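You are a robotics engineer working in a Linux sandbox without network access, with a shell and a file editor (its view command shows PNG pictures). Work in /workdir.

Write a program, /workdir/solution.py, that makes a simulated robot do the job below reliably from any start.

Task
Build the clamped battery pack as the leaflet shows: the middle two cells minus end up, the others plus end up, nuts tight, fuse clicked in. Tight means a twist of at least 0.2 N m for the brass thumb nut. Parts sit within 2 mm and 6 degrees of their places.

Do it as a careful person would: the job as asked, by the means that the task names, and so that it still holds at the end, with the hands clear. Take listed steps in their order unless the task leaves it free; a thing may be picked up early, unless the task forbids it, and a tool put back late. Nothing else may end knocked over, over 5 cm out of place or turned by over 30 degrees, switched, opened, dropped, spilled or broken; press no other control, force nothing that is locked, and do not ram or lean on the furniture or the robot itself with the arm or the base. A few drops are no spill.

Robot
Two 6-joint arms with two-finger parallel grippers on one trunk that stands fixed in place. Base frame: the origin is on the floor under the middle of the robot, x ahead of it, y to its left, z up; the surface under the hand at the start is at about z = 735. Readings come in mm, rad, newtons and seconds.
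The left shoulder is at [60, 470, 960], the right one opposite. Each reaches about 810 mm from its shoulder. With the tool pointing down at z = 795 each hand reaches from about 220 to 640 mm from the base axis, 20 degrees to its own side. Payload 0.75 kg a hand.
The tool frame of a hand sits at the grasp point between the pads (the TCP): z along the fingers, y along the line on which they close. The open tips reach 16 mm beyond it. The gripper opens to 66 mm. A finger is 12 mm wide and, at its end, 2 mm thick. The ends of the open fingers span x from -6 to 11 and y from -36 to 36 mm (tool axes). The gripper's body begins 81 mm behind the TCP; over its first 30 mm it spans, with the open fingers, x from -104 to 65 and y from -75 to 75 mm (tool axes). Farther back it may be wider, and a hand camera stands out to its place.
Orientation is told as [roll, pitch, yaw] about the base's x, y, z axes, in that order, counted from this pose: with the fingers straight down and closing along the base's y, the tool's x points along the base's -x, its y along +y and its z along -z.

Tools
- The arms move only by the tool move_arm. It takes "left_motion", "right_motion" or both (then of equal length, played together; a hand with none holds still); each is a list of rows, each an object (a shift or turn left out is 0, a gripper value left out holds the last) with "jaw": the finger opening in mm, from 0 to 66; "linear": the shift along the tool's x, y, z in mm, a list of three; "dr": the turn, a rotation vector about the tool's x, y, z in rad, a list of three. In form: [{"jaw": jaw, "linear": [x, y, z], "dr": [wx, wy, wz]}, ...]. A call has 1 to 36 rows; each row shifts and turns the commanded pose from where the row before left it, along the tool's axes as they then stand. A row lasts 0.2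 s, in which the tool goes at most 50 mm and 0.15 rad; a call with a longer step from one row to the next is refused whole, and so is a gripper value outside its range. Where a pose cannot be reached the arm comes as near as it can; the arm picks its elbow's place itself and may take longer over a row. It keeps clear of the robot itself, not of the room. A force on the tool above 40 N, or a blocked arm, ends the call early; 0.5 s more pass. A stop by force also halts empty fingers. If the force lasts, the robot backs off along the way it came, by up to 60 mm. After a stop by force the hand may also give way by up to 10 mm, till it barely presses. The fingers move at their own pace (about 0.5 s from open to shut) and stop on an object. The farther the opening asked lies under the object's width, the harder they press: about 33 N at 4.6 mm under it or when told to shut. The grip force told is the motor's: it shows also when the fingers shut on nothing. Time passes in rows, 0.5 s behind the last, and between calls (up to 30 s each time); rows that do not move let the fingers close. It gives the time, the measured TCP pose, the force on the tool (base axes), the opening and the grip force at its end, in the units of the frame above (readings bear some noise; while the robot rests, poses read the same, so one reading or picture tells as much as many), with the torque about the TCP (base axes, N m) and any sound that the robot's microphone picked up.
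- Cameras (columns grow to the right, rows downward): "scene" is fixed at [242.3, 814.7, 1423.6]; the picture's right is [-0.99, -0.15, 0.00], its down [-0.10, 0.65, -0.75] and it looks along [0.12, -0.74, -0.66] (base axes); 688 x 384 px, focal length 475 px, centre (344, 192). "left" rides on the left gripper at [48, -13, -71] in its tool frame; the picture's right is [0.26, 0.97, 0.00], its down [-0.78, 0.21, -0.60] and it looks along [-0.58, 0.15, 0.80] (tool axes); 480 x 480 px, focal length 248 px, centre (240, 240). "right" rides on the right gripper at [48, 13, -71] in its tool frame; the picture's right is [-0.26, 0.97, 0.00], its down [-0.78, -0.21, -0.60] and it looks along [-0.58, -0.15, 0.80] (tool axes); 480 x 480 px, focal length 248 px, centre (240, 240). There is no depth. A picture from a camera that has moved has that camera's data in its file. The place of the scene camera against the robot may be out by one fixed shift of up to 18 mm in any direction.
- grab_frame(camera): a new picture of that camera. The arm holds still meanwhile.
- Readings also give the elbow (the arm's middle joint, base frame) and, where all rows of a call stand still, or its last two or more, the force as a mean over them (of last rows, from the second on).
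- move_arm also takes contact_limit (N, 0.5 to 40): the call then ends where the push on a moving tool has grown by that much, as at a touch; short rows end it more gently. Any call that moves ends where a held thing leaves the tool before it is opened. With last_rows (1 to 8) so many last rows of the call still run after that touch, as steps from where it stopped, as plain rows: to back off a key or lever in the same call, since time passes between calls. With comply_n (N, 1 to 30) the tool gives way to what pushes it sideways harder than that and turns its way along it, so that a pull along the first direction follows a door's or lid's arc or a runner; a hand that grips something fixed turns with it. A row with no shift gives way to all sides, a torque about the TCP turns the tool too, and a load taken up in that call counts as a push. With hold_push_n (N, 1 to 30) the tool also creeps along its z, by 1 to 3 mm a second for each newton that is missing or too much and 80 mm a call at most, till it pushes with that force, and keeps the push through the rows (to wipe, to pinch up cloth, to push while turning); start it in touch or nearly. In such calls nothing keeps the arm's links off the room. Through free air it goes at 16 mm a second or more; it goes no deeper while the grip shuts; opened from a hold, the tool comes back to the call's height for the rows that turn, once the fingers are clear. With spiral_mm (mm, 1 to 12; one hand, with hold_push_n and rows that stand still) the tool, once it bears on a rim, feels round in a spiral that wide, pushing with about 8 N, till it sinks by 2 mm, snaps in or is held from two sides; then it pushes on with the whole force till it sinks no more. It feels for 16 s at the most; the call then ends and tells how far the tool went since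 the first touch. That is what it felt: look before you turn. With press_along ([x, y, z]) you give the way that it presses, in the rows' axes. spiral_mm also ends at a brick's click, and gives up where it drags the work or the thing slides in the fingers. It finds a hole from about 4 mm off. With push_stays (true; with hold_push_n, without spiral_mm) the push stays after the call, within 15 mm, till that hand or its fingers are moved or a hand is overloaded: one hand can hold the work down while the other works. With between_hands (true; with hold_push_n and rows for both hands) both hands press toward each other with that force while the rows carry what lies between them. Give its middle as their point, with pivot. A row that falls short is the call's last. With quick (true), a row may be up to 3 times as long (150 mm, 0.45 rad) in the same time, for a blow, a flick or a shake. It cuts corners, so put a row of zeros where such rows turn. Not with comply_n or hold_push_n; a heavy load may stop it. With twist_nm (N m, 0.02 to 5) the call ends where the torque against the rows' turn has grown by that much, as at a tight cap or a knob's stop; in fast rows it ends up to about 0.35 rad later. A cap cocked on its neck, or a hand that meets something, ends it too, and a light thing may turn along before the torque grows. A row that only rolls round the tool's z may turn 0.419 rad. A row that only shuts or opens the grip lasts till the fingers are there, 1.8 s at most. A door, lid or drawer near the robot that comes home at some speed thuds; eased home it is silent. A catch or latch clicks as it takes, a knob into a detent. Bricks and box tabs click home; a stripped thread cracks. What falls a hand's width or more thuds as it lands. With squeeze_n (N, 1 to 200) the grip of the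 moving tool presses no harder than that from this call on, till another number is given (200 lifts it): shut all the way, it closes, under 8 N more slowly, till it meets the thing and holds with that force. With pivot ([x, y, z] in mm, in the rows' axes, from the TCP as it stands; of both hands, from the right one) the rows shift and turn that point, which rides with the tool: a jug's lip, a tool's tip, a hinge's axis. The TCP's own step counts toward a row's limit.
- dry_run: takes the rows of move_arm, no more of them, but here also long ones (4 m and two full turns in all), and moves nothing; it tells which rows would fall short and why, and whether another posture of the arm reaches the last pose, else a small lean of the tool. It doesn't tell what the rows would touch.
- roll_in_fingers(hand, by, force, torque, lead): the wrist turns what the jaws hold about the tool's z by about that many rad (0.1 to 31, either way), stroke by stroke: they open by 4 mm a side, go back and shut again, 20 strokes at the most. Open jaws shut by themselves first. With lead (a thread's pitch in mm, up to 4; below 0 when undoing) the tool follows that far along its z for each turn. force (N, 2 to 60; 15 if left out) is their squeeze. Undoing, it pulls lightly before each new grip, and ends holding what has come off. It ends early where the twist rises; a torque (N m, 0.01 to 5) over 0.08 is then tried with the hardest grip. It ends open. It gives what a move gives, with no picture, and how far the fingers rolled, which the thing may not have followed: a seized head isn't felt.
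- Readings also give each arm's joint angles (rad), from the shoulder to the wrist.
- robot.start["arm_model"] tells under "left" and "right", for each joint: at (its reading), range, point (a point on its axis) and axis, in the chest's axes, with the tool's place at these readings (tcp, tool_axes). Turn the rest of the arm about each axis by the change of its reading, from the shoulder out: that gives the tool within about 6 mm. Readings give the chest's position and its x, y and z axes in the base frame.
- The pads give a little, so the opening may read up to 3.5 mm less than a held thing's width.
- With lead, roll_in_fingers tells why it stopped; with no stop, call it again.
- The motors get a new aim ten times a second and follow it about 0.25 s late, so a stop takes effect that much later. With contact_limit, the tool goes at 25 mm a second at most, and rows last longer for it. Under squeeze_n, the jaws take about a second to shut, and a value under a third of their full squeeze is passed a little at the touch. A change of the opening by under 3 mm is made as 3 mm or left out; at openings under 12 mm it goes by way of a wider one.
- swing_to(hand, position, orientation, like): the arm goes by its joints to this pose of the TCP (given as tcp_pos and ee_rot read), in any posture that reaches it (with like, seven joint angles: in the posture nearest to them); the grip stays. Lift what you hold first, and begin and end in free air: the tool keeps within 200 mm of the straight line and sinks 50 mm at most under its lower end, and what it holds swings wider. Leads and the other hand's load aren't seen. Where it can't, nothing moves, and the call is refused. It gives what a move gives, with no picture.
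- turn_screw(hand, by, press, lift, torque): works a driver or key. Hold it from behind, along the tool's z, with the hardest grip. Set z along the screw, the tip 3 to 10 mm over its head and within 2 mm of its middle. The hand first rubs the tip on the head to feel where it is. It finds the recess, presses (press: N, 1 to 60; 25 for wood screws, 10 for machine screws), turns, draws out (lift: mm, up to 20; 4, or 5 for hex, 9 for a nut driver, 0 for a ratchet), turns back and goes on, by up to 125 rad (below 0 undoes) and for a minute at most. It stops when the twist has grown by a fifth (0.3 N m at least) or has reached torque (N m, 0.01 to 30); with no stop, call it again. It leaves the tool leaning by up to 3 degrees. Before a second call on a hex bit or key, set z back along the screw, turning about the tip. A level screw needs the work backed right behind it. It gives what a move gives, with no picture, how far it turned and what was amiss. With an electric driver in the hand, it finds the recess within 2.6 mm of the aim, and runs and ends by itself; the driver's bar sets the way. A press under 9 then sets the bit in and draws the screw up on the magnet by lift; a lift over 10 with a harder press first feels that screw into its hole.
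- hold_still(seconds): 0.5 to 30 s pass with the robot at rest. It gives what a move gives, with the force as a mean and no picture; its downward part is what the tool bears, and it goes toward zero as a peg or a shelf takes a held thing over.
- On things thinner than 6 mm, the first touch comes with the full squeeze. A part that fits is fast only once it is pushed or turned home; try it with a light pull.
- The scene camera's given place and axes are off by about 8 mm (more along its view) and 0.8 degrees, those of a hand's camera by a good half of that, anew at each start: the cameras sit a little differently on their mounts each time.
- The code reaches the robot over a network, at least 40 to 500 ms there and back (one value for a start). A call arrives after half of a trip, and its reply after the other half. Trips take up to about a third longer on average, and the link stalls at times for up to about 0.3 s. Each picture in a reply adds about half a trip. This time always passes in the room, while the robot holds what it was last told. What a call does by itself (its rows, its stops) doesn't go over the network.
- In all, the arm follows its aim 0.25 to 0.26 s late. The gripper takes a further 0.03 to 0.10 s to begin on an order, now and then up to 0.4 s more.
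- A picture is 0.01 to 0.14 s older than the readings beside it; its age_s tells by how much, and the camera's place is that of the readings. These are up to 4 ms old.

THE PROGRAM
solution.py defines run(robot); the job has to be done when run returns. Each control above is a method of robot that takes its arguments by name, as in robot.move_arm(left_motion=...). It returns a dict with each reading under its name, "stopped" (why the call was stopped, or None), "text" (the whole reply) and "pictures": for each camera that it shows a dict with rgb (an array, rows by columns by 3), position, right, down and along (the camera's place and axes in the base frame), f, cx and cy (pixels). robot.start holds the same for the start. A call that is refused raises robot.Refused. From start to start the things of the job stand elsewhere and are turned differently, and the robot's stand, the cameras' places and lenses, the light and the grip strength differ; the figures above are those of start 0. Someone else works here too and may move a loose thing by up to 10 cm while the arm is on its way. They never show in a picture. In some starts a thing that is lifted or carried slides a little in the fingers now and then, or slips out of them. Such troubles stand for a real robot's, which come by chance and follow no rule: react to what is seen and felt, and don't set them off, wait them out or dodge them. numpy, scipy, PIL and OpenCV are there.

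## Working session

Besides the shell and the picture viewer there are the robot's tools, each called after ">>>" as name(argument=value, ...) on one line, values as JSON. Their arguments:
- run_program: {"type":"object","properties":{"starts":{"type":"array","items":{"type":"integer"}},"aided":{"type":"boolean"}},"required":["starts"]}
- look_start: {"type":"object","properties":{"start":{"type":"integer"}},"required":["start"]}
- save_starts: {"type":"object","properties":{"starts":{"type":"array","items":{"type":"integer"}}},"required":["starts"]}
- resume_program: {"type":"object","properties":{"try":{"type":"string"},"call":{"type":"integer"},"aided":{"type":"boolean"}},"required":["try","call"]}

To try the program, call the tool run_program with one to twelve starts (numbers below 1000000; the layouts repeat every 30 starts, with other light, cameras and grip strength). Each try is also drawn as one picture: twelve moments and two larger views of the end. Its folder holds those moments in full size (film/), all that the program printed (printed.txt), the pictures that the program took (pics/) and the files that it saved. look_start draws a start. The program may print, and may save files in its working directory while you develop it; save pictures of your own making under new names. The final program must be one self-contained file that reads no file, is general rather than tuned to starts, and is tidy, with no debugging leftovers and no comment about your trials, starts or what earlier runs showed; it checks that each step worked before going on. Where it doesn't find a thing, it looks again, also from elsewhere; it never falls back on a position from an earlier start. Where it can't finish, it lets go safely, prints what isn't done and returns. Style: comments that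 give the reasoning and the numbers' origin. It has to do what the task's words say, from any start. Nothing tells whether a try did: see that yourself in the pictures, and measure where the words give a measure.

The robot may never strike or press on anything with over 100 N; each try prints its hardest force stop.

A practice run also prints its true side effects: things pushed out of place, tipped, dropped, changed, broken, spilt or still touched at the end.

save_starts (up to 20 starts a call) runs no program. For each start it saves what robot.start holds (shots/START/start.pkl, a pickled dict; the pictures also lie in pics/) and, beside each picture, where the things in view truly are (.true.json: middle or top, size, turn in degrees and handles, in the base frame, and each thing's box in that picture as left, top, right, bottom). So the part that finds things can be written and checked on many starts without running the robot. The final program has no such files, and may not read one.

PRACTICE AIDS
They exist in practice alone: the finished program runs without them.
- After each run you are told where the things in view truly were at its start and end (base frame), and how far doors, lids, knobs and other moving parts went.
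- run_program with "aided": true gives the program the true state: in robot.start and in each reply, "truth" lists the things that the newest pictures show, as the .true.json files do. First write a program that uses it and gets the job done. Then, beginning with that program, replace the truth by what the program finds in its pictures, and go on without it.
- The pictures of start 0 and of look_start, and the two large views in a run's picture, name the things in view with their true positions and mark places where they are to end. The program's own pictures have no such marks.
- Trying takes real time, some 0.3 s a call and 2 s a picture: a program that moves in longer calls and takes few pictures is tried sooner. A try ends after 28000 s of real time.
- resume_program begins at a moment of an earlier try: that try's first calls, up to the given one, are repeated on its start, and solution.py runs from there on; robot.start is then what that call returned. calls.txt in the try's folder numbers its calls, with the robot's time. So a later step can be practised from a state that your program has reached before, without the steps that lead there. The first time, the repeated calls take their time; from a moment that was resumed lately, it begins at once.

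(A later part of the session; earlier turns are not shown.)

```bash
cd /workdir && sed -n 720,730p src/g_steps.py; cat src/a_geom.py src/b_arm.py
```

```text
    job = Job(robot)
    for part in (job.work, job.withdraw):
        try:
            part()
        except Exception as trouble:       # whatever it was, the hands must still be cleared
            print(f'Stopped: {trouble}.')
    left = [task.words for task in TASKS if task not in job.done] + ['tightening the nuts'] * (not job.tight)
    print('Not done: ' + '; '.join(left) if left else 'The pack is built, its nuts are tight and the fuse is in.')
import contextlib
import copy
import functools
import math

import cv2
import numpy as np
from scipy.spatial import ConvexHull
from scipy.spatial.transform import Rotation

# ---------------------------------------------------------------------------
# Geometry.  Lengths are in mm, angles in rad, poses are 4 x 4 matrices.
# ---------------------------------------------------------------------------
DEG = math.pi / 180
X, Y, Z = np.eye(3)
TABLE = 735.0                              # height of the bench, from the task
BENCH = (200, 760), (-440, 640)            # the stretch of it, in x and y, that is searched
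POINT_DOWN = np.diag([-1.0, 1.0, -1.0])    # the tool's axes at roll = pitch = yaw = 0
norm, inv = np.linalg.norm, np.linalg.inv


def rot(vector):
    return cv2.Rodrigues(np.asarray(vector, float))[0]


def rotvec(matrix):
    return Rotation.from_matrix(matrix[..., :3, :3]).as_rotvec()


def pose(place=(0, 0, 0), axes=np.eye(3)):
    """A pose, or an array of them where place or axes have leading axes."""
    out = np.zeros(np.broadcast_shapes(np.shape(place)[:-1], axes.shape[:-2]) + (4, 4))
    out[..., :3, :3], out[..., :3, 3], out[..., 3, 3] = axes, place, 1
    return out


def flat(x, y, z=0.0, yaw=0.0):
    """Pose of a thing that stands level."""
    return pose((x, y, z), rot(Z * yaw))


def carry(frame, points):
    return np.asarray(points, float) @ frame[:3, :3].T + frame[:3, 3]


def step(six):
    """Pose of a shift (first three numbers) and a turn (last three)."""
    return pose(six[:3], rot(six[3:]))


def unstep(frame):
    return np.concatenate([frame[..., :3, 3], rotvec(frame)], -1)


def yaw_of(frame):
    return math.atan2(frame[1, 0], frame[0, 0])


def wrap(angle):
    return (angle + math.pi) % (2 * math.pi) - math.pi


def unit(vector):
    return vector / np.maximum(norm(vector, axis=-1, keepdims=True), 1e-9)


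def grid(*axes):
    """All combinations of the values, one to a row."""
    return np.stack(np.meshgrid(*axes, indexing='ij'), -1).reshape(-1, len(axes)).astype(float)


def angle_between(a, b):
    return math.acos(np.clip(unit(a) @ unit(b), -1, 1))


def between(a, b, share):
    """The pose that lies this share of the way from a to b."""
    return a @ step(unstep(inv(a) @ b) * share)


def spread(shift, turn):
    """Information matrix of a pose known to these standard deviations (one or three each)."""
    return np.diag(1 / np.r_[np.broadcast_to(shift, 3), np.broadcast_to(turn, 3)] ** 2)


# ---------------------------------------------------------------------------
# Arms.  Link lengths and joint ranges are those of robot.start["arm_model"].
# The "hand" frame has the tool's axes, with its origin midway between the
# very ends of the fingertips, because those are what has to be placed.
# ---------------------------------------------------------------------------
UPPER_ARM, ELBOW_OFFSET, FOREARM, WRIST_TO_TCP = 300.0, 60.0, 300.0, 199.8
LINK_TO_TOOL = np.array([[0, 0, 1], [0, 1, 0], [-1, 0, 0.0]])
JOINT_LOW = np.array([-3.0, -1.75, 0.36, -1.6, 0.25, -2.85])   # elbow bent, wrist not straight
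JOINT_HIGH = np.array([3.0, 1.205, 3.0, 1.6, 2.1, 2.85])
STIFFNESS = np.array([150, 265, 400, 63, 100, 10.4])         # N m for each rad that a joint trails its command
TCP_TO_HAND = pose((3.3, 0, 15.7))
WIDEST = 66.0
# What the readings leave out, and about how large it is: six joint offsets, the shoulder's
# shift, the roll axis' shift, and the camera's turn about the fingertips.
ERROR_SPREAD = np.array([0.01, 0.02, 0.02, 0.04, 0.04, 0.04, 3, 3, 3, 0.5, 0.5, 0.004, 0.004, 0.004])


def about(axis, angle):
    """Rotations about one coordinate axis, for an array of angles."""
    out = np.zeros(np.shape(angle) + (3, 3))
    i, j = (axis + 1) % 3, (axis + 2) % 3
    out[..., axis, axis] = 1
    out[..., i, i] = out[..., j, j] = np.cos(angle)
    out[..., j, i] = np.sin(angle)
    out[..., i, j] = -np.sin(angle)
    return out


def shoulder(sign):
    return np.array([60.0, 470.0 * sign, 960.0])


def tcp_pose(place, angles):
    return pose(place, Rotation.from_euler('xyz', angles).as_matrix() @ POINT_DOWN)


def forward(joints, sign):
    """TCP poses and elbow places for joint angles (any leading axes)."""
    q = np.moveaxis(joints, -1, 0)
    axes = about(2, -sign * q[0]) @ about(1, q[1])
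    elbow = shoulder(sign) + axes @ [ELBOW_OFFSET, 0, UPPER_ARM]
    axes = axes @ about(1, q[2] - math.pi / 2)
    wrist = elbow + axes[..., 0] * FOREARM
    axes = axes @ about(0, -sign * q[3]) @ about(1, q[4]) @ about(0, -sign * q[5])
    return pose(wrist + axes[..., 0] * WRIST_TO_TCP, axes @ LINK_TO_TOOL), elbow


def inverse(tcp, sign, bend=1):
    """Elbow-up joint angles for TCP poses, with the wrist bent down (1) or up (-1).  Out of reach, the elbow is straight."""
    wrist = tcp[..., :3, 3] - WRIST_TO_TCP * tcp[..., :3, 2] - shoulder(sign)
    bearing = np.arctan2(wrist[..., 1], wrist[..., 0])
    span, upper = norm(wrist, axis=-1), math.hypot(UPPER_ARM, ELBOW_OFFSET)
    kink = math.atan2(ELBOW_OFFSET, UPPER_ARM)
    rise = np.arccos(np.clip((upper ** 2 + span ** 2 - FOREARM ** 2) / (2 * upper * span), -1, 1))
    crook = np.arccos(np.clip((span ** 2 - upper ** 2 - FOREARM ** 2) / (2 * upper * FOREARM), -1, 1))
    lift, fold = np.arccos(wrist[..., 2] / span) - rise - kink, crook + kink
    forearm = about(2, bearing) @ about(1, lift + fold - math.pi / 2)
    rest = np.swapaxes(forearm, -1, -2) @ tcp[..., :3, :3] @ LINK_TO_TOOL.T
    return np.stack([-sign * bearing, lift, fold,
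                     -sign * np.arctan2(bend * rest[..., 1, 0], -bend * rest[..., 2, 0]),
                     bend * np.arccos(np.clip(rest[..., 0, 0], -1, 1)),
                     -sign * np.arctan2(bend * rest[..., 0, 1], bend * rest[..., 0, 2])], -1)


def jacobian(function, values, nudge=1e-6):
    middle = function(values)
    return middle, np.array([function(values + e) - middle for e in np.eye(len(values)) * nudge]).T / nudge


class Trouble(Exception):
    """A step did not go as planned."""


class Lost(Trouble):
    """A part was looked for all over the bench, in vain."""


class Arm:
    """One arm: where its hand truly is, and moves that allow for the joints' friction."""

    def __init__(self, robot, side):
        self.robot, self.side, self.sign = robot, side, 1 if side == 'left' else -1
        self.errors = np.zeros(len(ERROR_SPREAD))
        self.mount = None            # the camera's pose in the hand frame
        self.wood = np.zeros(3)      # the bench's colour in that camera
        self.held = None             # the thing in the fingers
        self.clasp = 0.0             # their opening when they took it
        self.command = None          # the TCP pose last commanded, None where that is not known
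        self.bend = 1                # the wrist is bent down, but up (-1) while the hand holds the pack down
        self.heard = ''              # the sounds since this was last cleared
        self.read(robot.start)

    def read(self, reply):
        """Take in a reply.  The rounded joint angles are refined with the TCP and elbow readings."""
        get = lambda name: np.array(reply[f'{self.side}_{name}'], float)
        told = get('joint angles')[[0, 1, 3, 4, 5, 6]]
        tcp = tcp_pose(get('tcp_pos'), get('ee_rot'))

        def misfit(joints):
            at, elbow = forward(joints, self.sign)
            off = unstep(inv(tcp) @ at)
            return np.r_[off[:3] / 0.1, (elbow - get('elbow')) / 0.1, off[3:] / 7e-4, (joints - told) / 7e-4]

        off, slope = jacobian(misfit, told)
        self.joints = told - np.linalg.lstsq(slope, off, rcond=None)[0]
        self.jaw, self.force, self.torque = float(get('gripper_width')), get('ft_force'), get('wrist_torque')
        self.text, self.heard = reply['text'], self.heard + str(reply.get('heard') or '')

    def hand_at(self, joints, errors=None):
        errors = self.errors if errors is None else errors
        tcp = forward(joints + errors[:6], self.sign)[0]
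        return pose(errors[6:9]) @ tcp @ pose((*errors[9:11], 0)) @ TCP_TO_HAND

    def camera_at(self, joints, errors):
        return self.hand_at(joints, errors) @ pose(axes=rot(errors[11:])) @ self.mount

    def joints_for(self, hands):
        tcp = pose(-self.errors[6:9]) @ hands @ inv(pose((*self.errors[9:11], 0)) @ TCP_TO_HAND)
        return inverse(tcp, self.sign, self.bend) - self.errors[:6]

    def reaches(self, hands, margin=0.0):
        joints = self.joints_for(hands) * (1, 1, 1, 1, self.bend, 1)
        return ((joints > JOINT_LOW + margin) & (joints < JOINT_HIGH - margin)).all(-1)

    @property
    def hand(self):
        return self.hand_at(self.joints)

    def lag(self, joints, way):
        """How far each joint rests from its command after moving the given way (-1 to 1).

        Measured in free air: a sag under gravity, and a friction band that at
        the shoulder grows with the wrist's distance from it.
        """
        tcp = forward(joints, self.sign)[0]
        out = norm((tcp[:3, 3] - WRIST_TO_TCP * tcp[:3, 2] - shoulder(self.sign))[:2])
        sag = np.array([0, 0.054 * out - 0.5, 8.5, 0, -0.8, 0])
        band = np.array([2.4, 0.026 * out + 9.5, 9.0, 2.2, 4.5, 3.0])
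        return (sag - band * way) / 1000

    def jump(self, joints):
        """Swing to these joint angles, which also makes the commanded pose known."""
        tcp = forward(joints, self.sign)[0]
        place, turn = tcp[:3, 3].round(1), Rotation.from_matrix(tcp[:3, :3] @ POINT_DOWN).as_euler('xyz').round(3)
        try:
            self.read(self.robot.swing_to(hand=self.side, position=place.tolist(), orientation=turn.tolist(),
                                          like=np.insert(joints, 2, 0).tolist()))
            self.command = tcp_pose(place, turn)
        except self.robot.Refused:       # the reading is then the best guess at it
            self.command = forward(self.joints, self.sign)[0]

    def play(self, commands, jaw=None, **options):
        """Command these joint angles row by row.  Tells whether all rows ran."""
        if self.command is None:
            self.jump(self.joints - self.lag(self.joints, 0))      # this leaves the arm where it is
        rows = []
        for tcp in forward(np.array(commands), self.sign)[0]:
            move = unstep(inv(self.command) @ tcp)
            roll = norm(move[:3]) < 0.2 and norm(move[3:5]) < 3e-4 and abs(move[5]) > 0.1
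            for left in range(int(max(norm(move[:3]) / 48, norm(move[3:]) / (0.41 if roll else 0.145))) + 1, 0, -1):   # row limits
                # The robot takes rows to 0.1 mm and 0.1 mrad; summing just those keeps the command exact.
                move = unstep(inv(self.command) @ tcp) / left
                move = np.r_[move[:3].round(1), move[3:].round(4)] * (np.eye(6)[5] if roll else 1)
                self.command = self.command @ step(move)
                rows.append({'linear': move[:3].tolist(), 'dr': move[3:].tolist()})
        if jaw is not None:
            rows[0]['jaw'] = float(jaw)
        for first in range(0, len(rows), 36):
            reply = self.robot.move_arm(**{f'{self.side}_motion': rows[first:first + 36]}, **options)
            self.read(reply)
            if reply['stopped']:
                self.command = None
                raise Trouble(f'the {self.side} arm {reply["stopped"]}')
            if self.held and not self.holds():
                raise Trouble(f'the {self.held.shape.name} has slipped out of the fingers')
            if 'out of reach' in self.text or 'would meet' in self.text:
                self.command = None
                return False
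        return True

    def holds(self):
        """Whether the fingers, which are told to shut, still stand as far apart as when they took their load."""
        return self.held is not None and self.jaw > self.clasp - 3

    def follow(self, path, **options):
        """Go through these joint angles, each commanded with the lag that its way there brings."""
        path = np.vstack([self.joints, path])
        # Under a milliradian or so a joint does better to stay where it is stuck.
        ways = np.tanh(np.diff(path, axis=0) * min(len(path) - 1, 6) / 1e-3)
        commands = [q - self.lag(q, way) for q, way in zip(path[1:], ways)]
        # A first row takes up most of the friction, or the lighter joints would set off before the shoulder.
        return self.play([path[0] - self.lag(path[0], 0.7 * ways[0])] + commands, **options)

    def straight(self, start, end, pace):
        """Joint angles along a straight move of the hand, by `pace` mm a row."""
        move = unstep(inv(start) @ end)
        count = int(max(norm(move[:3]) / pace, norm(move[3:]) / 0.1)) + 1
        return self.joints_for(np.array([between(start, end, (i + 1) / count) for i in range(count)]))

    def line(self, hand, pace=10.0, **options):
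        return self.follow(self.straight(self.hand, hand, pace), **options)

    def land(self, hand, aside, tall, back=Z * 7, tries=4):
        """Come to rest within `aside` mm of a pose sideways and `tall` mm in height.

        The joints stick about a millimetre off, anew each time, so a poor landing is simply done again.
        """
        aim = hand
        for attempt in range(tries):
            above = pose(back) @ aim
            self.follow(np.vstack([self.straight(self.hand, above, 10), self.straight(above, aim, 4)]))
            off = self.hand[:3, 3] - hand[:3, 3]
            if norm(off[:2]) < aside * (1 + attempt / 8) and abs(off[2]) < tall * (1 + attempt / 8):
                return True
            aim = pose(-np.clip(off, -3, 3) / (attempt + 2)) @ aim       # allow for the mean miss so far
        return False

    def push(self, rest, force, rows=6):
        """Change over to pushing with a force (base axes), where the hand is held up at the joint angles `rest`.

        A command straight ahead would bend the soft arm and drag the work sideways, so each joint is given its own torque.
        """
        give = force @ jacobian(lambda joints: self.hand_at(joints)[:3, 3], rest)[1] / 1000 / STIFFNESS
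        command = rest + give - self.lag(rest, np.tanh(give / 0.005))
        start = rest if self.command is None else inverse(self.command, self.sign, self.bend)
        self.play(np.linspace(start, command, rows + 1)[1:])

    def settle(self):
        """Command every joint to the middle of its friction band, where the jitter of the motors' aim cannot move it."""
        self.push(self.joints, np.zeros(3), 2)

    def roll(self, angle):
        """Roll the wrist alone, clockwise as seen from above, and come to rest."""
        angles = np.r_[np.linspace(0, angle, int(abs(angle) / 0.4) + 2)[1:], angle, angle]
        self.play(inverse(self.command, self.sign) - self.sign * angles[:, None] * np.eye(6)[5])

    def twist(self, angle, push, piece, enough):
        """Push down and roll clockwise by an angle, piece by piece, till `enough` says so of the twist that is read.

        Gives the angle turned.
        """
        rest, count = self.joints, math.ceil(angle / piece)
        self.push(rest, -Z * push, 3)
        for _ in range(count):
            self.roll(angle / count)
            # Where one pad slips, the hand walks round the other; far off the axis, the reading is no twist of the thing's.
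            if norm(np.diff(forward(np.array([rest, self.joints]), self.sign)[0][:, :3, 3], axis=0)) > 6.5 or enough(self.torque[2]):
                break
        turned = self.sign * (rest - self.joints)[5]
        self.settle()       # else the hand would drop as the fingers open
        return turned

    def grip(self, jaw):
        reply = self.robot.move_arm(**{f'{self.side}_motion': [{'jaw': float(jaw)}]})
        self.read(reply)
        if reply['stopped']:
            self.command = None
```

```bash
cd /workdir && cat src/e_world.py; sed -n 1,150p src/f_plan.py
```

```text
# ---------------------------------------------------------------------------
# What is on the bench.
# ---------------------------------------------------------------------------
class Thing:
    def __init__(self, shape, at, askew=False):
        self.shape, self.pose = shape, at
        self.fits = []           # the sightings since it was last touched
        self.grip = None         # its pose in the hand frame, while it is held
        self.seat = None         # its pose in the pack, once it is built in
        self.askew = askew       # it has fallen onto something else, so its height and tilt are only roughly known
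        self.handled = False     # once it has been held, there is no more doubt which way round it is
        self.twists = [0, 0]     # of a nut, the two highest that were read in turning it

    @property
    def middle(self):
        return carry(self.pose, self.shape.middle)

    @property
    def skin(self):
        return carry(self.pose, self.shape.skin)

    @property
    def underside(self):
        """How high over the bench its lowest point is."""
        return self.skin[:, 2].min() - TABLE

    def footprint(self):
        """The part of the MAP under it."""
        corners = (self.skin[:, 1::-1] - MAP[0, 0, ::-1]) / MAP_PITCH
        return cv2.fillConvexPoly(np.zeros(MAP.shape[:2], 'u1'), cv2.convexHull(corners.round().astype('i4')), 1) > 0


def distance_to(region):
    """For each cell of the MAP, how far off the nearest cell of a region is."""
    return cv2.distanceTransform((~region).astype('u1'), cv2.DIST_L2, 5) * MAP_PITCH


def levelled(at, like):
    """A measured pose, with the height and tilt of the pose that it is known to resemble."""
    return pose((*at[:2, 3], like[2, 3]), rot(Z * yaw_of(at @ inv(like))) @ like[:3, :3])


class World:
    """The parts that have been found, and the lie of the bench round them."""

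    def __init__(self, arms):
        self.arms, self.things = arms, []
        self.stays = []                              # things, each with its sightings at one place
        self.bare = np.zeros(MAP.shape[:2], bool)    # where there is nothing but the bench and loose parts
        self.relief = np.zeros((0, 3))               # points on top of whatever else there is
        self.last_seen = {}                          # for each shape, where one of them went missing

    def all(self, shape):
        return [thing for thing in self.things if thing.shape is shape]

    def others(self, but):
        """All things but this one.  The pack stands for all that is built into it."""
        return [thing for thing in self.things if thing is not but and (thing.seat is None or not but or but.shape is not PACK)]

    def with_only(self, things):
        """A world to plan in that has just these things."""
        world = copy.copy(self)
        world.things = list(things)
        return world

    def missing(self):
        return [shape for shape, count in COUNTS.items() if len(self.all(shape)) < count]

    def touch(self, thing):
        """The thing may be moved from now on, so later sightings do not go with the earlier ones."""
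        if thing in self.stays:
            stay = self.stays[self.stays.index(thing)] = Thing(thing.shape, thing.pose)
            stay.fits, thing.fits = thing.fits, []

    def calibrate(self):
        if any(stay.fits for stay in self.stays):
            calibrate(self.arms, [stay for stay in self.stays if stay.fits])

    def blockers(self, but, at):
        """What may hide a thing at this pose: the other things near it, and the block or stand that it is in."""
        near = [(thing.shape, thing.pose) for thing in self.others(but) if norm(thing.middle[:2] - at[:2, 3]) < 150]
        if but.shape is CELL and abs(carry(at, CELL.middle)[2] - TABLE - BLOCK_FLOOR - CELL.middle[2]) < 2:
            near.append((WELL, flat(*at[:2, 3], TABLE)))
        if but.shape is FUSE and at[2, 2] > 0.9 and abs(at[2, 3] - TABLE - FUSE_STAND) < 2:
            near.append((STAND, at))
        return near

    def sight(self, view, thing, span, sink=1.0, lean=0.005):
        if thing.askew:
            sink, lean = 4.0, 0.1
        return view.sight(thing.shape, thing.pose, span, sink, lean, self.blockers(thing, thing.pose))

    def find_bearings(self, views):
        """Calibrate roughly on the four big parts, which can be told even from a camera that is 6 degrees out."""
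        stays = []
        for stance in STANCES[:len(SLABS)]:
            fits = {view: best_of(view.sight(stance.shape, at @ rest, 10, sink=10, lean=0.05)
                                  for at in view.candidates(stance, [])[:3] for rest in stance.rests) for view in views}
            fits = {view: fit for view, fit in fits.items() if good(fit, 0.85, 0.6)}
            if fits:
                first = best_of(fits.values()).pose
                stays.append(Thing(stance.shape, flat(*first[:2, 3], TABLE, yaw_of(first))))
                for view, fit in fits.items():
                    if stance.shape.ends == 2 and fit.pose[:3, 0] @ first[:3, 0] < 0:
                        fit = view.fit(stance.shape, fit.place @ EITHER_WAY[1], spread(5, 0.05))
                    stays[-1].fits.append(fit)
        if stays:
            calibrate(self.arms, stays)
        return stays

    def discover(self, shape, views, usual=True, askew=False):
        """Add the things of this shape that the pictures show, the most convincing first."""
        trials = []
        for stance in STANCES:
            for view in views if stance.shape is shape and (askew or stance.usual == usual) else ():
                for at in view.candidates(stance, self.things):
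                    if askew and norm(at[:2, 3] - self.last_seen[shape][:2]) > 130:
                        continue
                    if min(norm((at[:3, 3] - shoulder(arm.sign))[:2]) for arm in self.arms) > 765:
                        continue       # no hand gets so far; the leaflet there has drawings of the parts
                    if any(stance is other and norm((at - spot)[:2, 3]) < 6 and (weight > 0.25 or abs(at[:3, 0] @ spot[:3, 0]) > 0.95)
                           for weight, other, spot, _ in trials):
                        continue       # this has been tried from another picture
                    fits = {self.sight(view, Thing(shape, pose(Z * 5 * askew) @ at @ rest, askew), 6): rest for rest in stance.rests}
                    fit = best_of(fits)
                    if good(fit, 0.72, 0.3):
                        thing = Thing(shape, fit.pose if askew else levelled(fit.pose, at @ fits[fit]), askew)
                        at = thing.pose @ inv(fits[fit])
                        self.orient(thing, views)
                        trials.append((self.weigh(thing, stance, at, views), stance, at, thing))
        before = len(self.things)
        for weight, _, _, thing in sorted(trials, key=lambda trial: -trial[0]):
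            if weight > 0.25 and shape in self.missing() and not self.overlaps(thing):
                self.things.append(thing)
                self.stays += [] if askew else [thing]
        if len(self.things) > before and shape in self.missing():       # the new ones explain what they hide
            self.discover(shape, views, usual, askew)

    def review(self, views):
        """Forget the loose things that these pictures should show and do not, and add those that are missing."""
        for thing in [thing for thing in self.things if thing.seat is None and thing.grip is None]:
            fits = [self.sight(view, thing, 5) for view in views if view.faces(thing.middle)]
            fits = [fit for fit in fits if good(fit, 0, 0.6)]
            if fits and not any(good(fit, 0.6) for fit in fits):
                self.forget(thing)
        for usual, askew in ((True, False), (False, False), (False, True)):
            for shape in self.missing():
                if not askew or shape in self.last_seen:
                    self.discover(shape, views, usual, askew)
        self.chart(views)

    def forget(self, thing):
        self.touch(thing)
        self.things = [other for other in self.things if other is not thing]
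        self.last_seen[thing.shape] = thing.middle

    def weigh(self, thing, stance, at, views):
        """The evidence for a thing.  A true part has its edges and colours in every picture that shows its place."""
        total, par = 0, 0.7 if thing.shape is CELL else 0.8       # a cell's cap may glare so that its rings do not show
        for view in views:
            fit = self.sight(view, thing, 3) if view.faces(thing.middle) else None
            if fit and fit.shown > 0.3:
                likeness = view.likeness(stance, fit.pose @ inv(thing.pose) @ at) / fit.shown ** 0.5
                evidence = fit.shown * (2 * (fit.share - par) + max(likeness - 0.45, -0.35))      # glare spoils colours
                if thing.shape is CELL and evidence < 0:       # within 20 degrees or so of its axis, that glare hides all of it
                    evidence *= min(1, norm(unit(inv(fit.place)[:3, 3] - Z * 65)[:2]) / 0.4) ** 2
                total += evidence
                if good(fit):
                    thing.fits.append(fit)
        return total

    def overlaps(self, thing):
        """Whether it would take up another thing's room.  One that lies askew may have its rim on another."""
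        inner = distance_to(~thing.footprint())
        inner = inner > (0.8 * inner.max() if thing.askew else 3)
        return any((inner & other.footprint()).any() for other in self.things if other.grip is None)

    def orient(self, thing, views):
        """Some parts look much the same when turned.  Tells whether the pictures speak for the turned pose, and takes it."""
        if thing.handled or thing.shape not in LOOKALIKE:
            return False
        turned, votes = thing.pose @ LOOKALIKE[thing.shape], 0
        blockers = self.blockers(thing, thing.pose)
        for view in views:
            fits = [view.sight(thing.shape, at, 3, blockers=blockers) for at in (thing.pose, turned) if view.faces(thing.middle)]
            if fits and all(good(fit, 0.5, 0.3) for fit in fits):
                votes += (view.polarity(fits[0].pose, blockers) if thing.shape is CELL
                          else fits[0].shown * (fits[0].merit - fits[1].merit))
        if votes < 0:
            thing.pose, thing.fits = turned, []
        return votes < 0

    def chart(self, views):
        """Map the bare bench.  All else is taken to rise from its edge as steeply as the leaflet, 4 in 1."""
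        self.bare |= np.any([view.bare() for view in views], 0)
        # The leaflet stands at the back, and the tallest of the other things are bottles of 88 mm.
        tallest = np.select([MAP[..., 0] < 250, MAP[..., 0] < 600], [0.0, 90.0], 300.0)
        for thing in self.things:
            near = distance_to(thing.footprint())
            if thing.underside < 2:
                self.bare |= near < 12               # its shadow, and the bench that it hides
            elif thing.seat is None and thing.grip is None:
                self.bare &= near > 8
                tallest[near < 30] = RACK / 2 if thing.shape in PLATES else BLOCK_TOP      # the rails are under the plates
        self.bare = cv2.morphologyEx(self.bare.astype('u1'), cv2.MORPH_CLOSE, np.ones((5, 5))) > 0       # specks are grain
        self.relief = np.dstack([MAP, np.minimum(4 * distance_to(self.bare) - 16, tallest)])[::4, ::4].reshape(-1, 3)
        self.relief = self.relief[self.relief[:, 2] > 0] + Z * TABLE

    def solids(self, but):
        """Points on all things but this one."""
        return np.vstack([thing.skin for thing in self.others(but)] + [np.zeros((0, 3))])

    def spots(self, thing, rest, margin):
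        """Poses in which a thing could be set down, resting so, with this much bare bench round it."""
        taken = np.any([~self.bare] + [other.footprint() for other in self.others(thing)], 0)
        free = distance_to(taken | (MAP[..., 0] < 245))
        any_way = thing.shape.ends == 0 and abs(rest[2, 2]) > 0.5
        x, y, yaw = grid(np.arange(265, 560, 12), np.arange(-220, 400, 12), [0] if any_way else np.arange(16) * math.pi / 8).T
        spots = pose(np.c_[x, y, 0 * x + TABLE], about(2, yaw)) @ rest
        for point in thing.shape.skin[::len(thing.shape.skin) // 150 + 1]:
            cells = ((spots[:, :2, :3] @ point + spots[:, :2, 3] - MAP[0, 0]) / MAP_PITCH).round().astype(int)
            spots = spots[free[cells[:, 0], cells[:, 1]] > margin]
        return spots


# ---------------------------------------------------------------------------
# Planning: which hand takes a thing, how, and by what way.
# Costs have no unit.  For scale, leaning the hand by 20 degrees costs 1.
# ---------------------------------------------------------------------------
LEANS = np.array([0, 10, 18, 26, 34, 41, 47]) * DEG
STEEP_LEANS = np.r_[LEANS, np.array([54, 70, 90]) * DEG]       # for what may be found lying on its side
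PICK_PLAY, PLACE_PLAY = 10.0, 5.0      # how much wider than a thing the fingers are opened
HOVER = 45.0                           # from this far back a thing is looked at before it is taken
RELAY_COST = 7.0                       # of setting a thing down to take it anew
# The rest of the hand in its own frame, as measured in pictures of it: rail, camera, stalk, housing and wrist.
HAND_BOXES = np.array([[(-31.3, -77, -116), (11.7, 77, -84.7)], [(40, -25, -108), (62, -3, -86)],
                       [(10, -20, -105), (50, 8, -97)], [(-110, -21, -149), (-68, 21, -103)],
                       [(-70, -35, -260), (35, 35, -116)]])
BLADE, KNUCKLE = (np.unique(ConvexHull(corners).equations.round(6), axis=0) for corners in finger_hulls(0)[::2])
HAND_CORNERS = np.vstack([grid(*box.T) for box in HAND_BOXES[[0, 1, 3, 4]]])
TRUNK = 190, 885       # the robot keeps its hands off its trunk's front (x) and top (z); 15 and 30 mm are added


class Grips:
    """The ways to hold a shape.  `hands[i, k]` is the hand's pose in its frame; k runs over its symmetries."""

    def __init__(self, shape, *pinches):
        rows = [row for pinch in pinches for row in pinch]
        turns = {1: 1, 2: 2, 0: 16}[shape.ends]
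        symmetries = self.turns = pose(axes=about(2, np.arange(turns) * 2 * math.pi / turns))
        if shape is SLEEVE:
            symmetries = np.vstack([symmetries, symmetries @ pose(Z * 46, rot(X * math.pi))])
        hands, self.widths, self.costs, self.leans = map(np.array, zip(*rows))
        self.hands = symmetries @ hands[:, None]
        # A nut has to be held square to be screwed on, and a frame held by its holes cannot be built in.
        self.builds = (self.leans == 0) if shape is NUT else self.costs < 2
        if shape in PLATES:      # leaning fingers get only a corner onto 4 mm of copper
            self.costs += 2 * (self.leans / (20 * DEG)) ** 2
            self.builds &= np.abs(self.leans) < 20 * DEG
        if shape is FUSE:        # the camera looks 27 degrees off the fingers; from straight above, no tilt shows
            self.costs += 4 * np.exp(-((self.leans - 27 * DEG) / (18 * DEG)) ** 2)


def pinch(point, width, yaws=(0,), floor=0.0, cost=0.0, past=4.0, leans=LEANS, frame=pose()):
    """Grips that close across y (turned by a yaw) at a point, leaning either way about the line of closing.

    The tips reach `past` the point, but their corners, 4.9 mm to each side, stay above `floor`.
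    """
    for yaw, lean in grid(np.array(yaws) * DEG, np.r_[leans, -leans[1:]]):
        hand = pose(point, rot(Z * yaw) @ rot(Y * lean) @ POINT_DOWN) @ pose(Z * past)
        hand[2, 3] = max(hand[2, 3], floor + 4.9 * abs(math.sin(lean)))
        yield frame @ hand, width, cost, lean


def across(width, floor, yaws=(0,), shifts=(0, -9, 9, -26, 26)):
    """Pinches of a flat part's sides; off its middle, it is more apt to tip in the fingers."""
    return [pinch((x, 0, floor), width, yaws, floor, abs(x) / 20) for x in shifts]


GRIPS = {shape: Grips(shape, *pinches) for shape, pinches in {
    BASE: [pinch((x, 0, 86), 5.8, range(0, 360, 30)) for x in (-ROD_X, ROD_X)],
    # A thing may slide by 9 mm in the fingers, so they reach deep: on the rack, past a plate's underside.
    NARROW: [pinch((0, 0, 0), 46, floor=floor, cost=cost) for floor, cost in ((-3, 0), (0.6, 1.5))],
    WIDE: [pinch((x, 0, 0), 46, floor=floor, cost=cost + abs(x) / 20) for floor, cost in ((-3, 0), (0.6, 1.5)) for x in (0, -8, 8)],
    LOWER: across(56, 1.8) + [pinch((12, 12, 10), 6, (90, 270), cost=2)],
    UPPER: across(56, 1.0, (0, 180)) + [pinch((-12, 12, 5), 7.7, (90, 270), 1.0, cost=2)],
    TERMINAL: across(56, 1.2, (0, 180)) + [pinch((0, 0, 13), 14, (0, 180), 9.5, 0.3),
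                                           pinch((0, 0, 13), 34, (90, 270), 9.5, 0.6)],
    PACK: across(56, 74, (0, 180), [0]),       # by the upper frame, which the nuts keep on
    CELL: [pinch((0, 0, z), 18, cost=cost, leans=STEEP_LEANS, frame=frame)
           for z, cost in ((52, 0), (57, 1.9)) for frame in (pose(), END_OVER_END)],
    SLEEVE: [pinch((0, 0, 36), 16, leans=STEEP_LEANS)],
    # The wrist rolls about the TCP, so that and not the middle of the fingertips goes over the nut's axis.
    NUT: [pinch((-TCP_TO_HAND[0, 3], 0, 7), NUT_WIDTH, floor=3, leans=STEEP_LEANS[:-2])],
    # A fuse that lies flat is taken by its ends, leaning one way, and stood up by leaning the other way.
    # If it lies too far off for that, it is first fetched: leaning over its blades, or by its top and the blades' tips.
    FUSE: [pinch((x, 0, 23), 8.7, cost=abs(x) / 7, leans=STEEP_LEANS) for x in (0, -7, 7)]
    + [pinch((0, 0, z), 28.6, [90], cost=cost, past=past, leans=np.r_[STEEP_LEANS, np.array([108, 124, 135]) * DEG])
       for z, past, cost in ((22, 4, 0.5), (19, 0, 1.5))]
    + [pinch((0, 0, 4), 30, (0, 180), 1.0, 5, frame=pose((0, -4.35, 15), rot(-X * 90 * DEG)))],
}.items()}


TIPS = np.array([4.9 * X, -4.9 * X])       # the corners of a fingertip


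def opening(width, play=PICK_PLAY):
    return min(WIDEST, width + play)


def room(arm, hand, jaw, points, blades=True):
    """How far the points are from the hand, at least.  Its bulky parts are taken 3 mm larger."""
    points = carry(inv(hand), points) * (1, arm.sign, 1)      # the right hand mirrors the left
    points = points[(points[:, 2] < 30) & (np.abs(points[:, :2] + (25, 0)) < 115).all(1)]
    gaps = [np.maximum(low - points, points - high).max(1) - 3 for low, high in HAND_BOXES]
    points[:, 1] = np.abs(points[:, 1]) - jaw / 2
    gaps += [(points @ piece[:, :3].T + piece[:, 3]).max(1) for piece in (KNUCKLE, BLADE)[:1 + blades]]
    return np.min(gaps, initial=30.0)


def strain(arm, hands, bent=0.75, askew=0.0):
    """Cost of the arm's posture for hand poses; infinite where it cannot be had, or not held over the bench.

    With the elbow bent less than `bent`, or the shoulder near the end of its range, the arm lands less surely.
    """
    _, lift, elbow, forearm, _, roll = np.moveaxis(arm.joints_for(hands), -1, 0)
    lean = np.arccos(np.clip(-hands[..., 2, 2], -1, 1))
    cost = (lean / (20 * DEG)) ** 2 / 2 + (np.maximum(bent - elbow, 0) / 0.3) ** 2 + forearm ** 2 / 2 + roll ** 2 / 20
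    cost += (np.maximum(lift - 1.1, 0) / 0.06) ** 2
    x, z = (hands[..., k, :].astype('f4') @ np.c_[HAND_CORNERS * (1, arm.sign, 1), np.ones(len(HAND_CORNERS))].T.astype('f4')
            for k in (0, 2))
    clear = (z > np.where(x < TRUNK[0], TRUNK[1], TABLE + 8)).all(-1) & (hands[..., 2, 3] - 4.9 * np.sin(lean) > TABLE + 0.3)
    level = np.abs(hands[..., 2, 1]) < 0.1 + askew       # both fingertips at one height, unless the thing lies askew
    return np.where(arm.reaches(hands, 0.015) & clear & level & (lean < 68 * DEG), cost, np.inf)


def skewed(hands, skew):
    """Hand poses turned about the vertical through their fingertips."""
    return pose(hands[..., :3, 3], rot(Z * skew) @ hands[..., :3, :3]) if skew else hands


def ease(arm, shape, at, rise=None, skew=0):
    """Cost of the posture for every grip of a thing at a pose (or at many).

    With a `rise` the pose is its seat, and the arm has to reach so far above that, too.
    """
    if at.ndim == 3:       # one by one would be slow, all at once would fill the memory
        return np.vstack([ease(arm, shape, some[None], rise)[0] for some in np.array_split(at, len(at) // 20 + 1)])
    hands = skewed(at[..., None, None, :, :] @ GRIPS[shape].hands, skew)
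    if rise is None:
        return strain(arm, hands, askew=np.sort(np.abs(at[..., 2, :3]))[..., 1].max())
    return np.where(arm.reaches(pose(Z * rise) @ hands) & GRIPS[shape].builds[:, None], strain(arm, hands, 1.0), np.inf)


class Move:
    """A plan: the arm, its hand's pose in the thing's frame, the thing's last pose, and how askew the fingers come at it."""

    def __init__(self, cost, arm=None, grip=None, width=None, end=None, skew=0):
        self.cost, self.arm, self.grip, self.width, self.end, self.skew = cost, arm, grip, width, end, skew


class Station:
    """A pose at which a thing is taken or let go, and what each way to hold it there costs."""

    def __init__(self, world, thing, at, rise=None, skew=0):
        self.shape, self.pose, self.skew, self.play = thing.shape, at, skew, PICK_PLAY if rise is None else PLACE_PLAY
        self.postures = {arm: ease(arm, thing.shape, at, rise, skew) for arm in world.arms}
        self.around = [points[norm(points[:, :2] - at[:2, 3], axis=1) < 260] for points in (world.solids(thing), world.relief)]
        self.best_turn = functools.cache(self.best_turn)

    def best_turn(self, arm, row):
        """Cost and hand pose of the best among the turns of one grip, by posture and room."""
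        grips, postures = GRIPS[self.shape], self.postures[arm][row]
```

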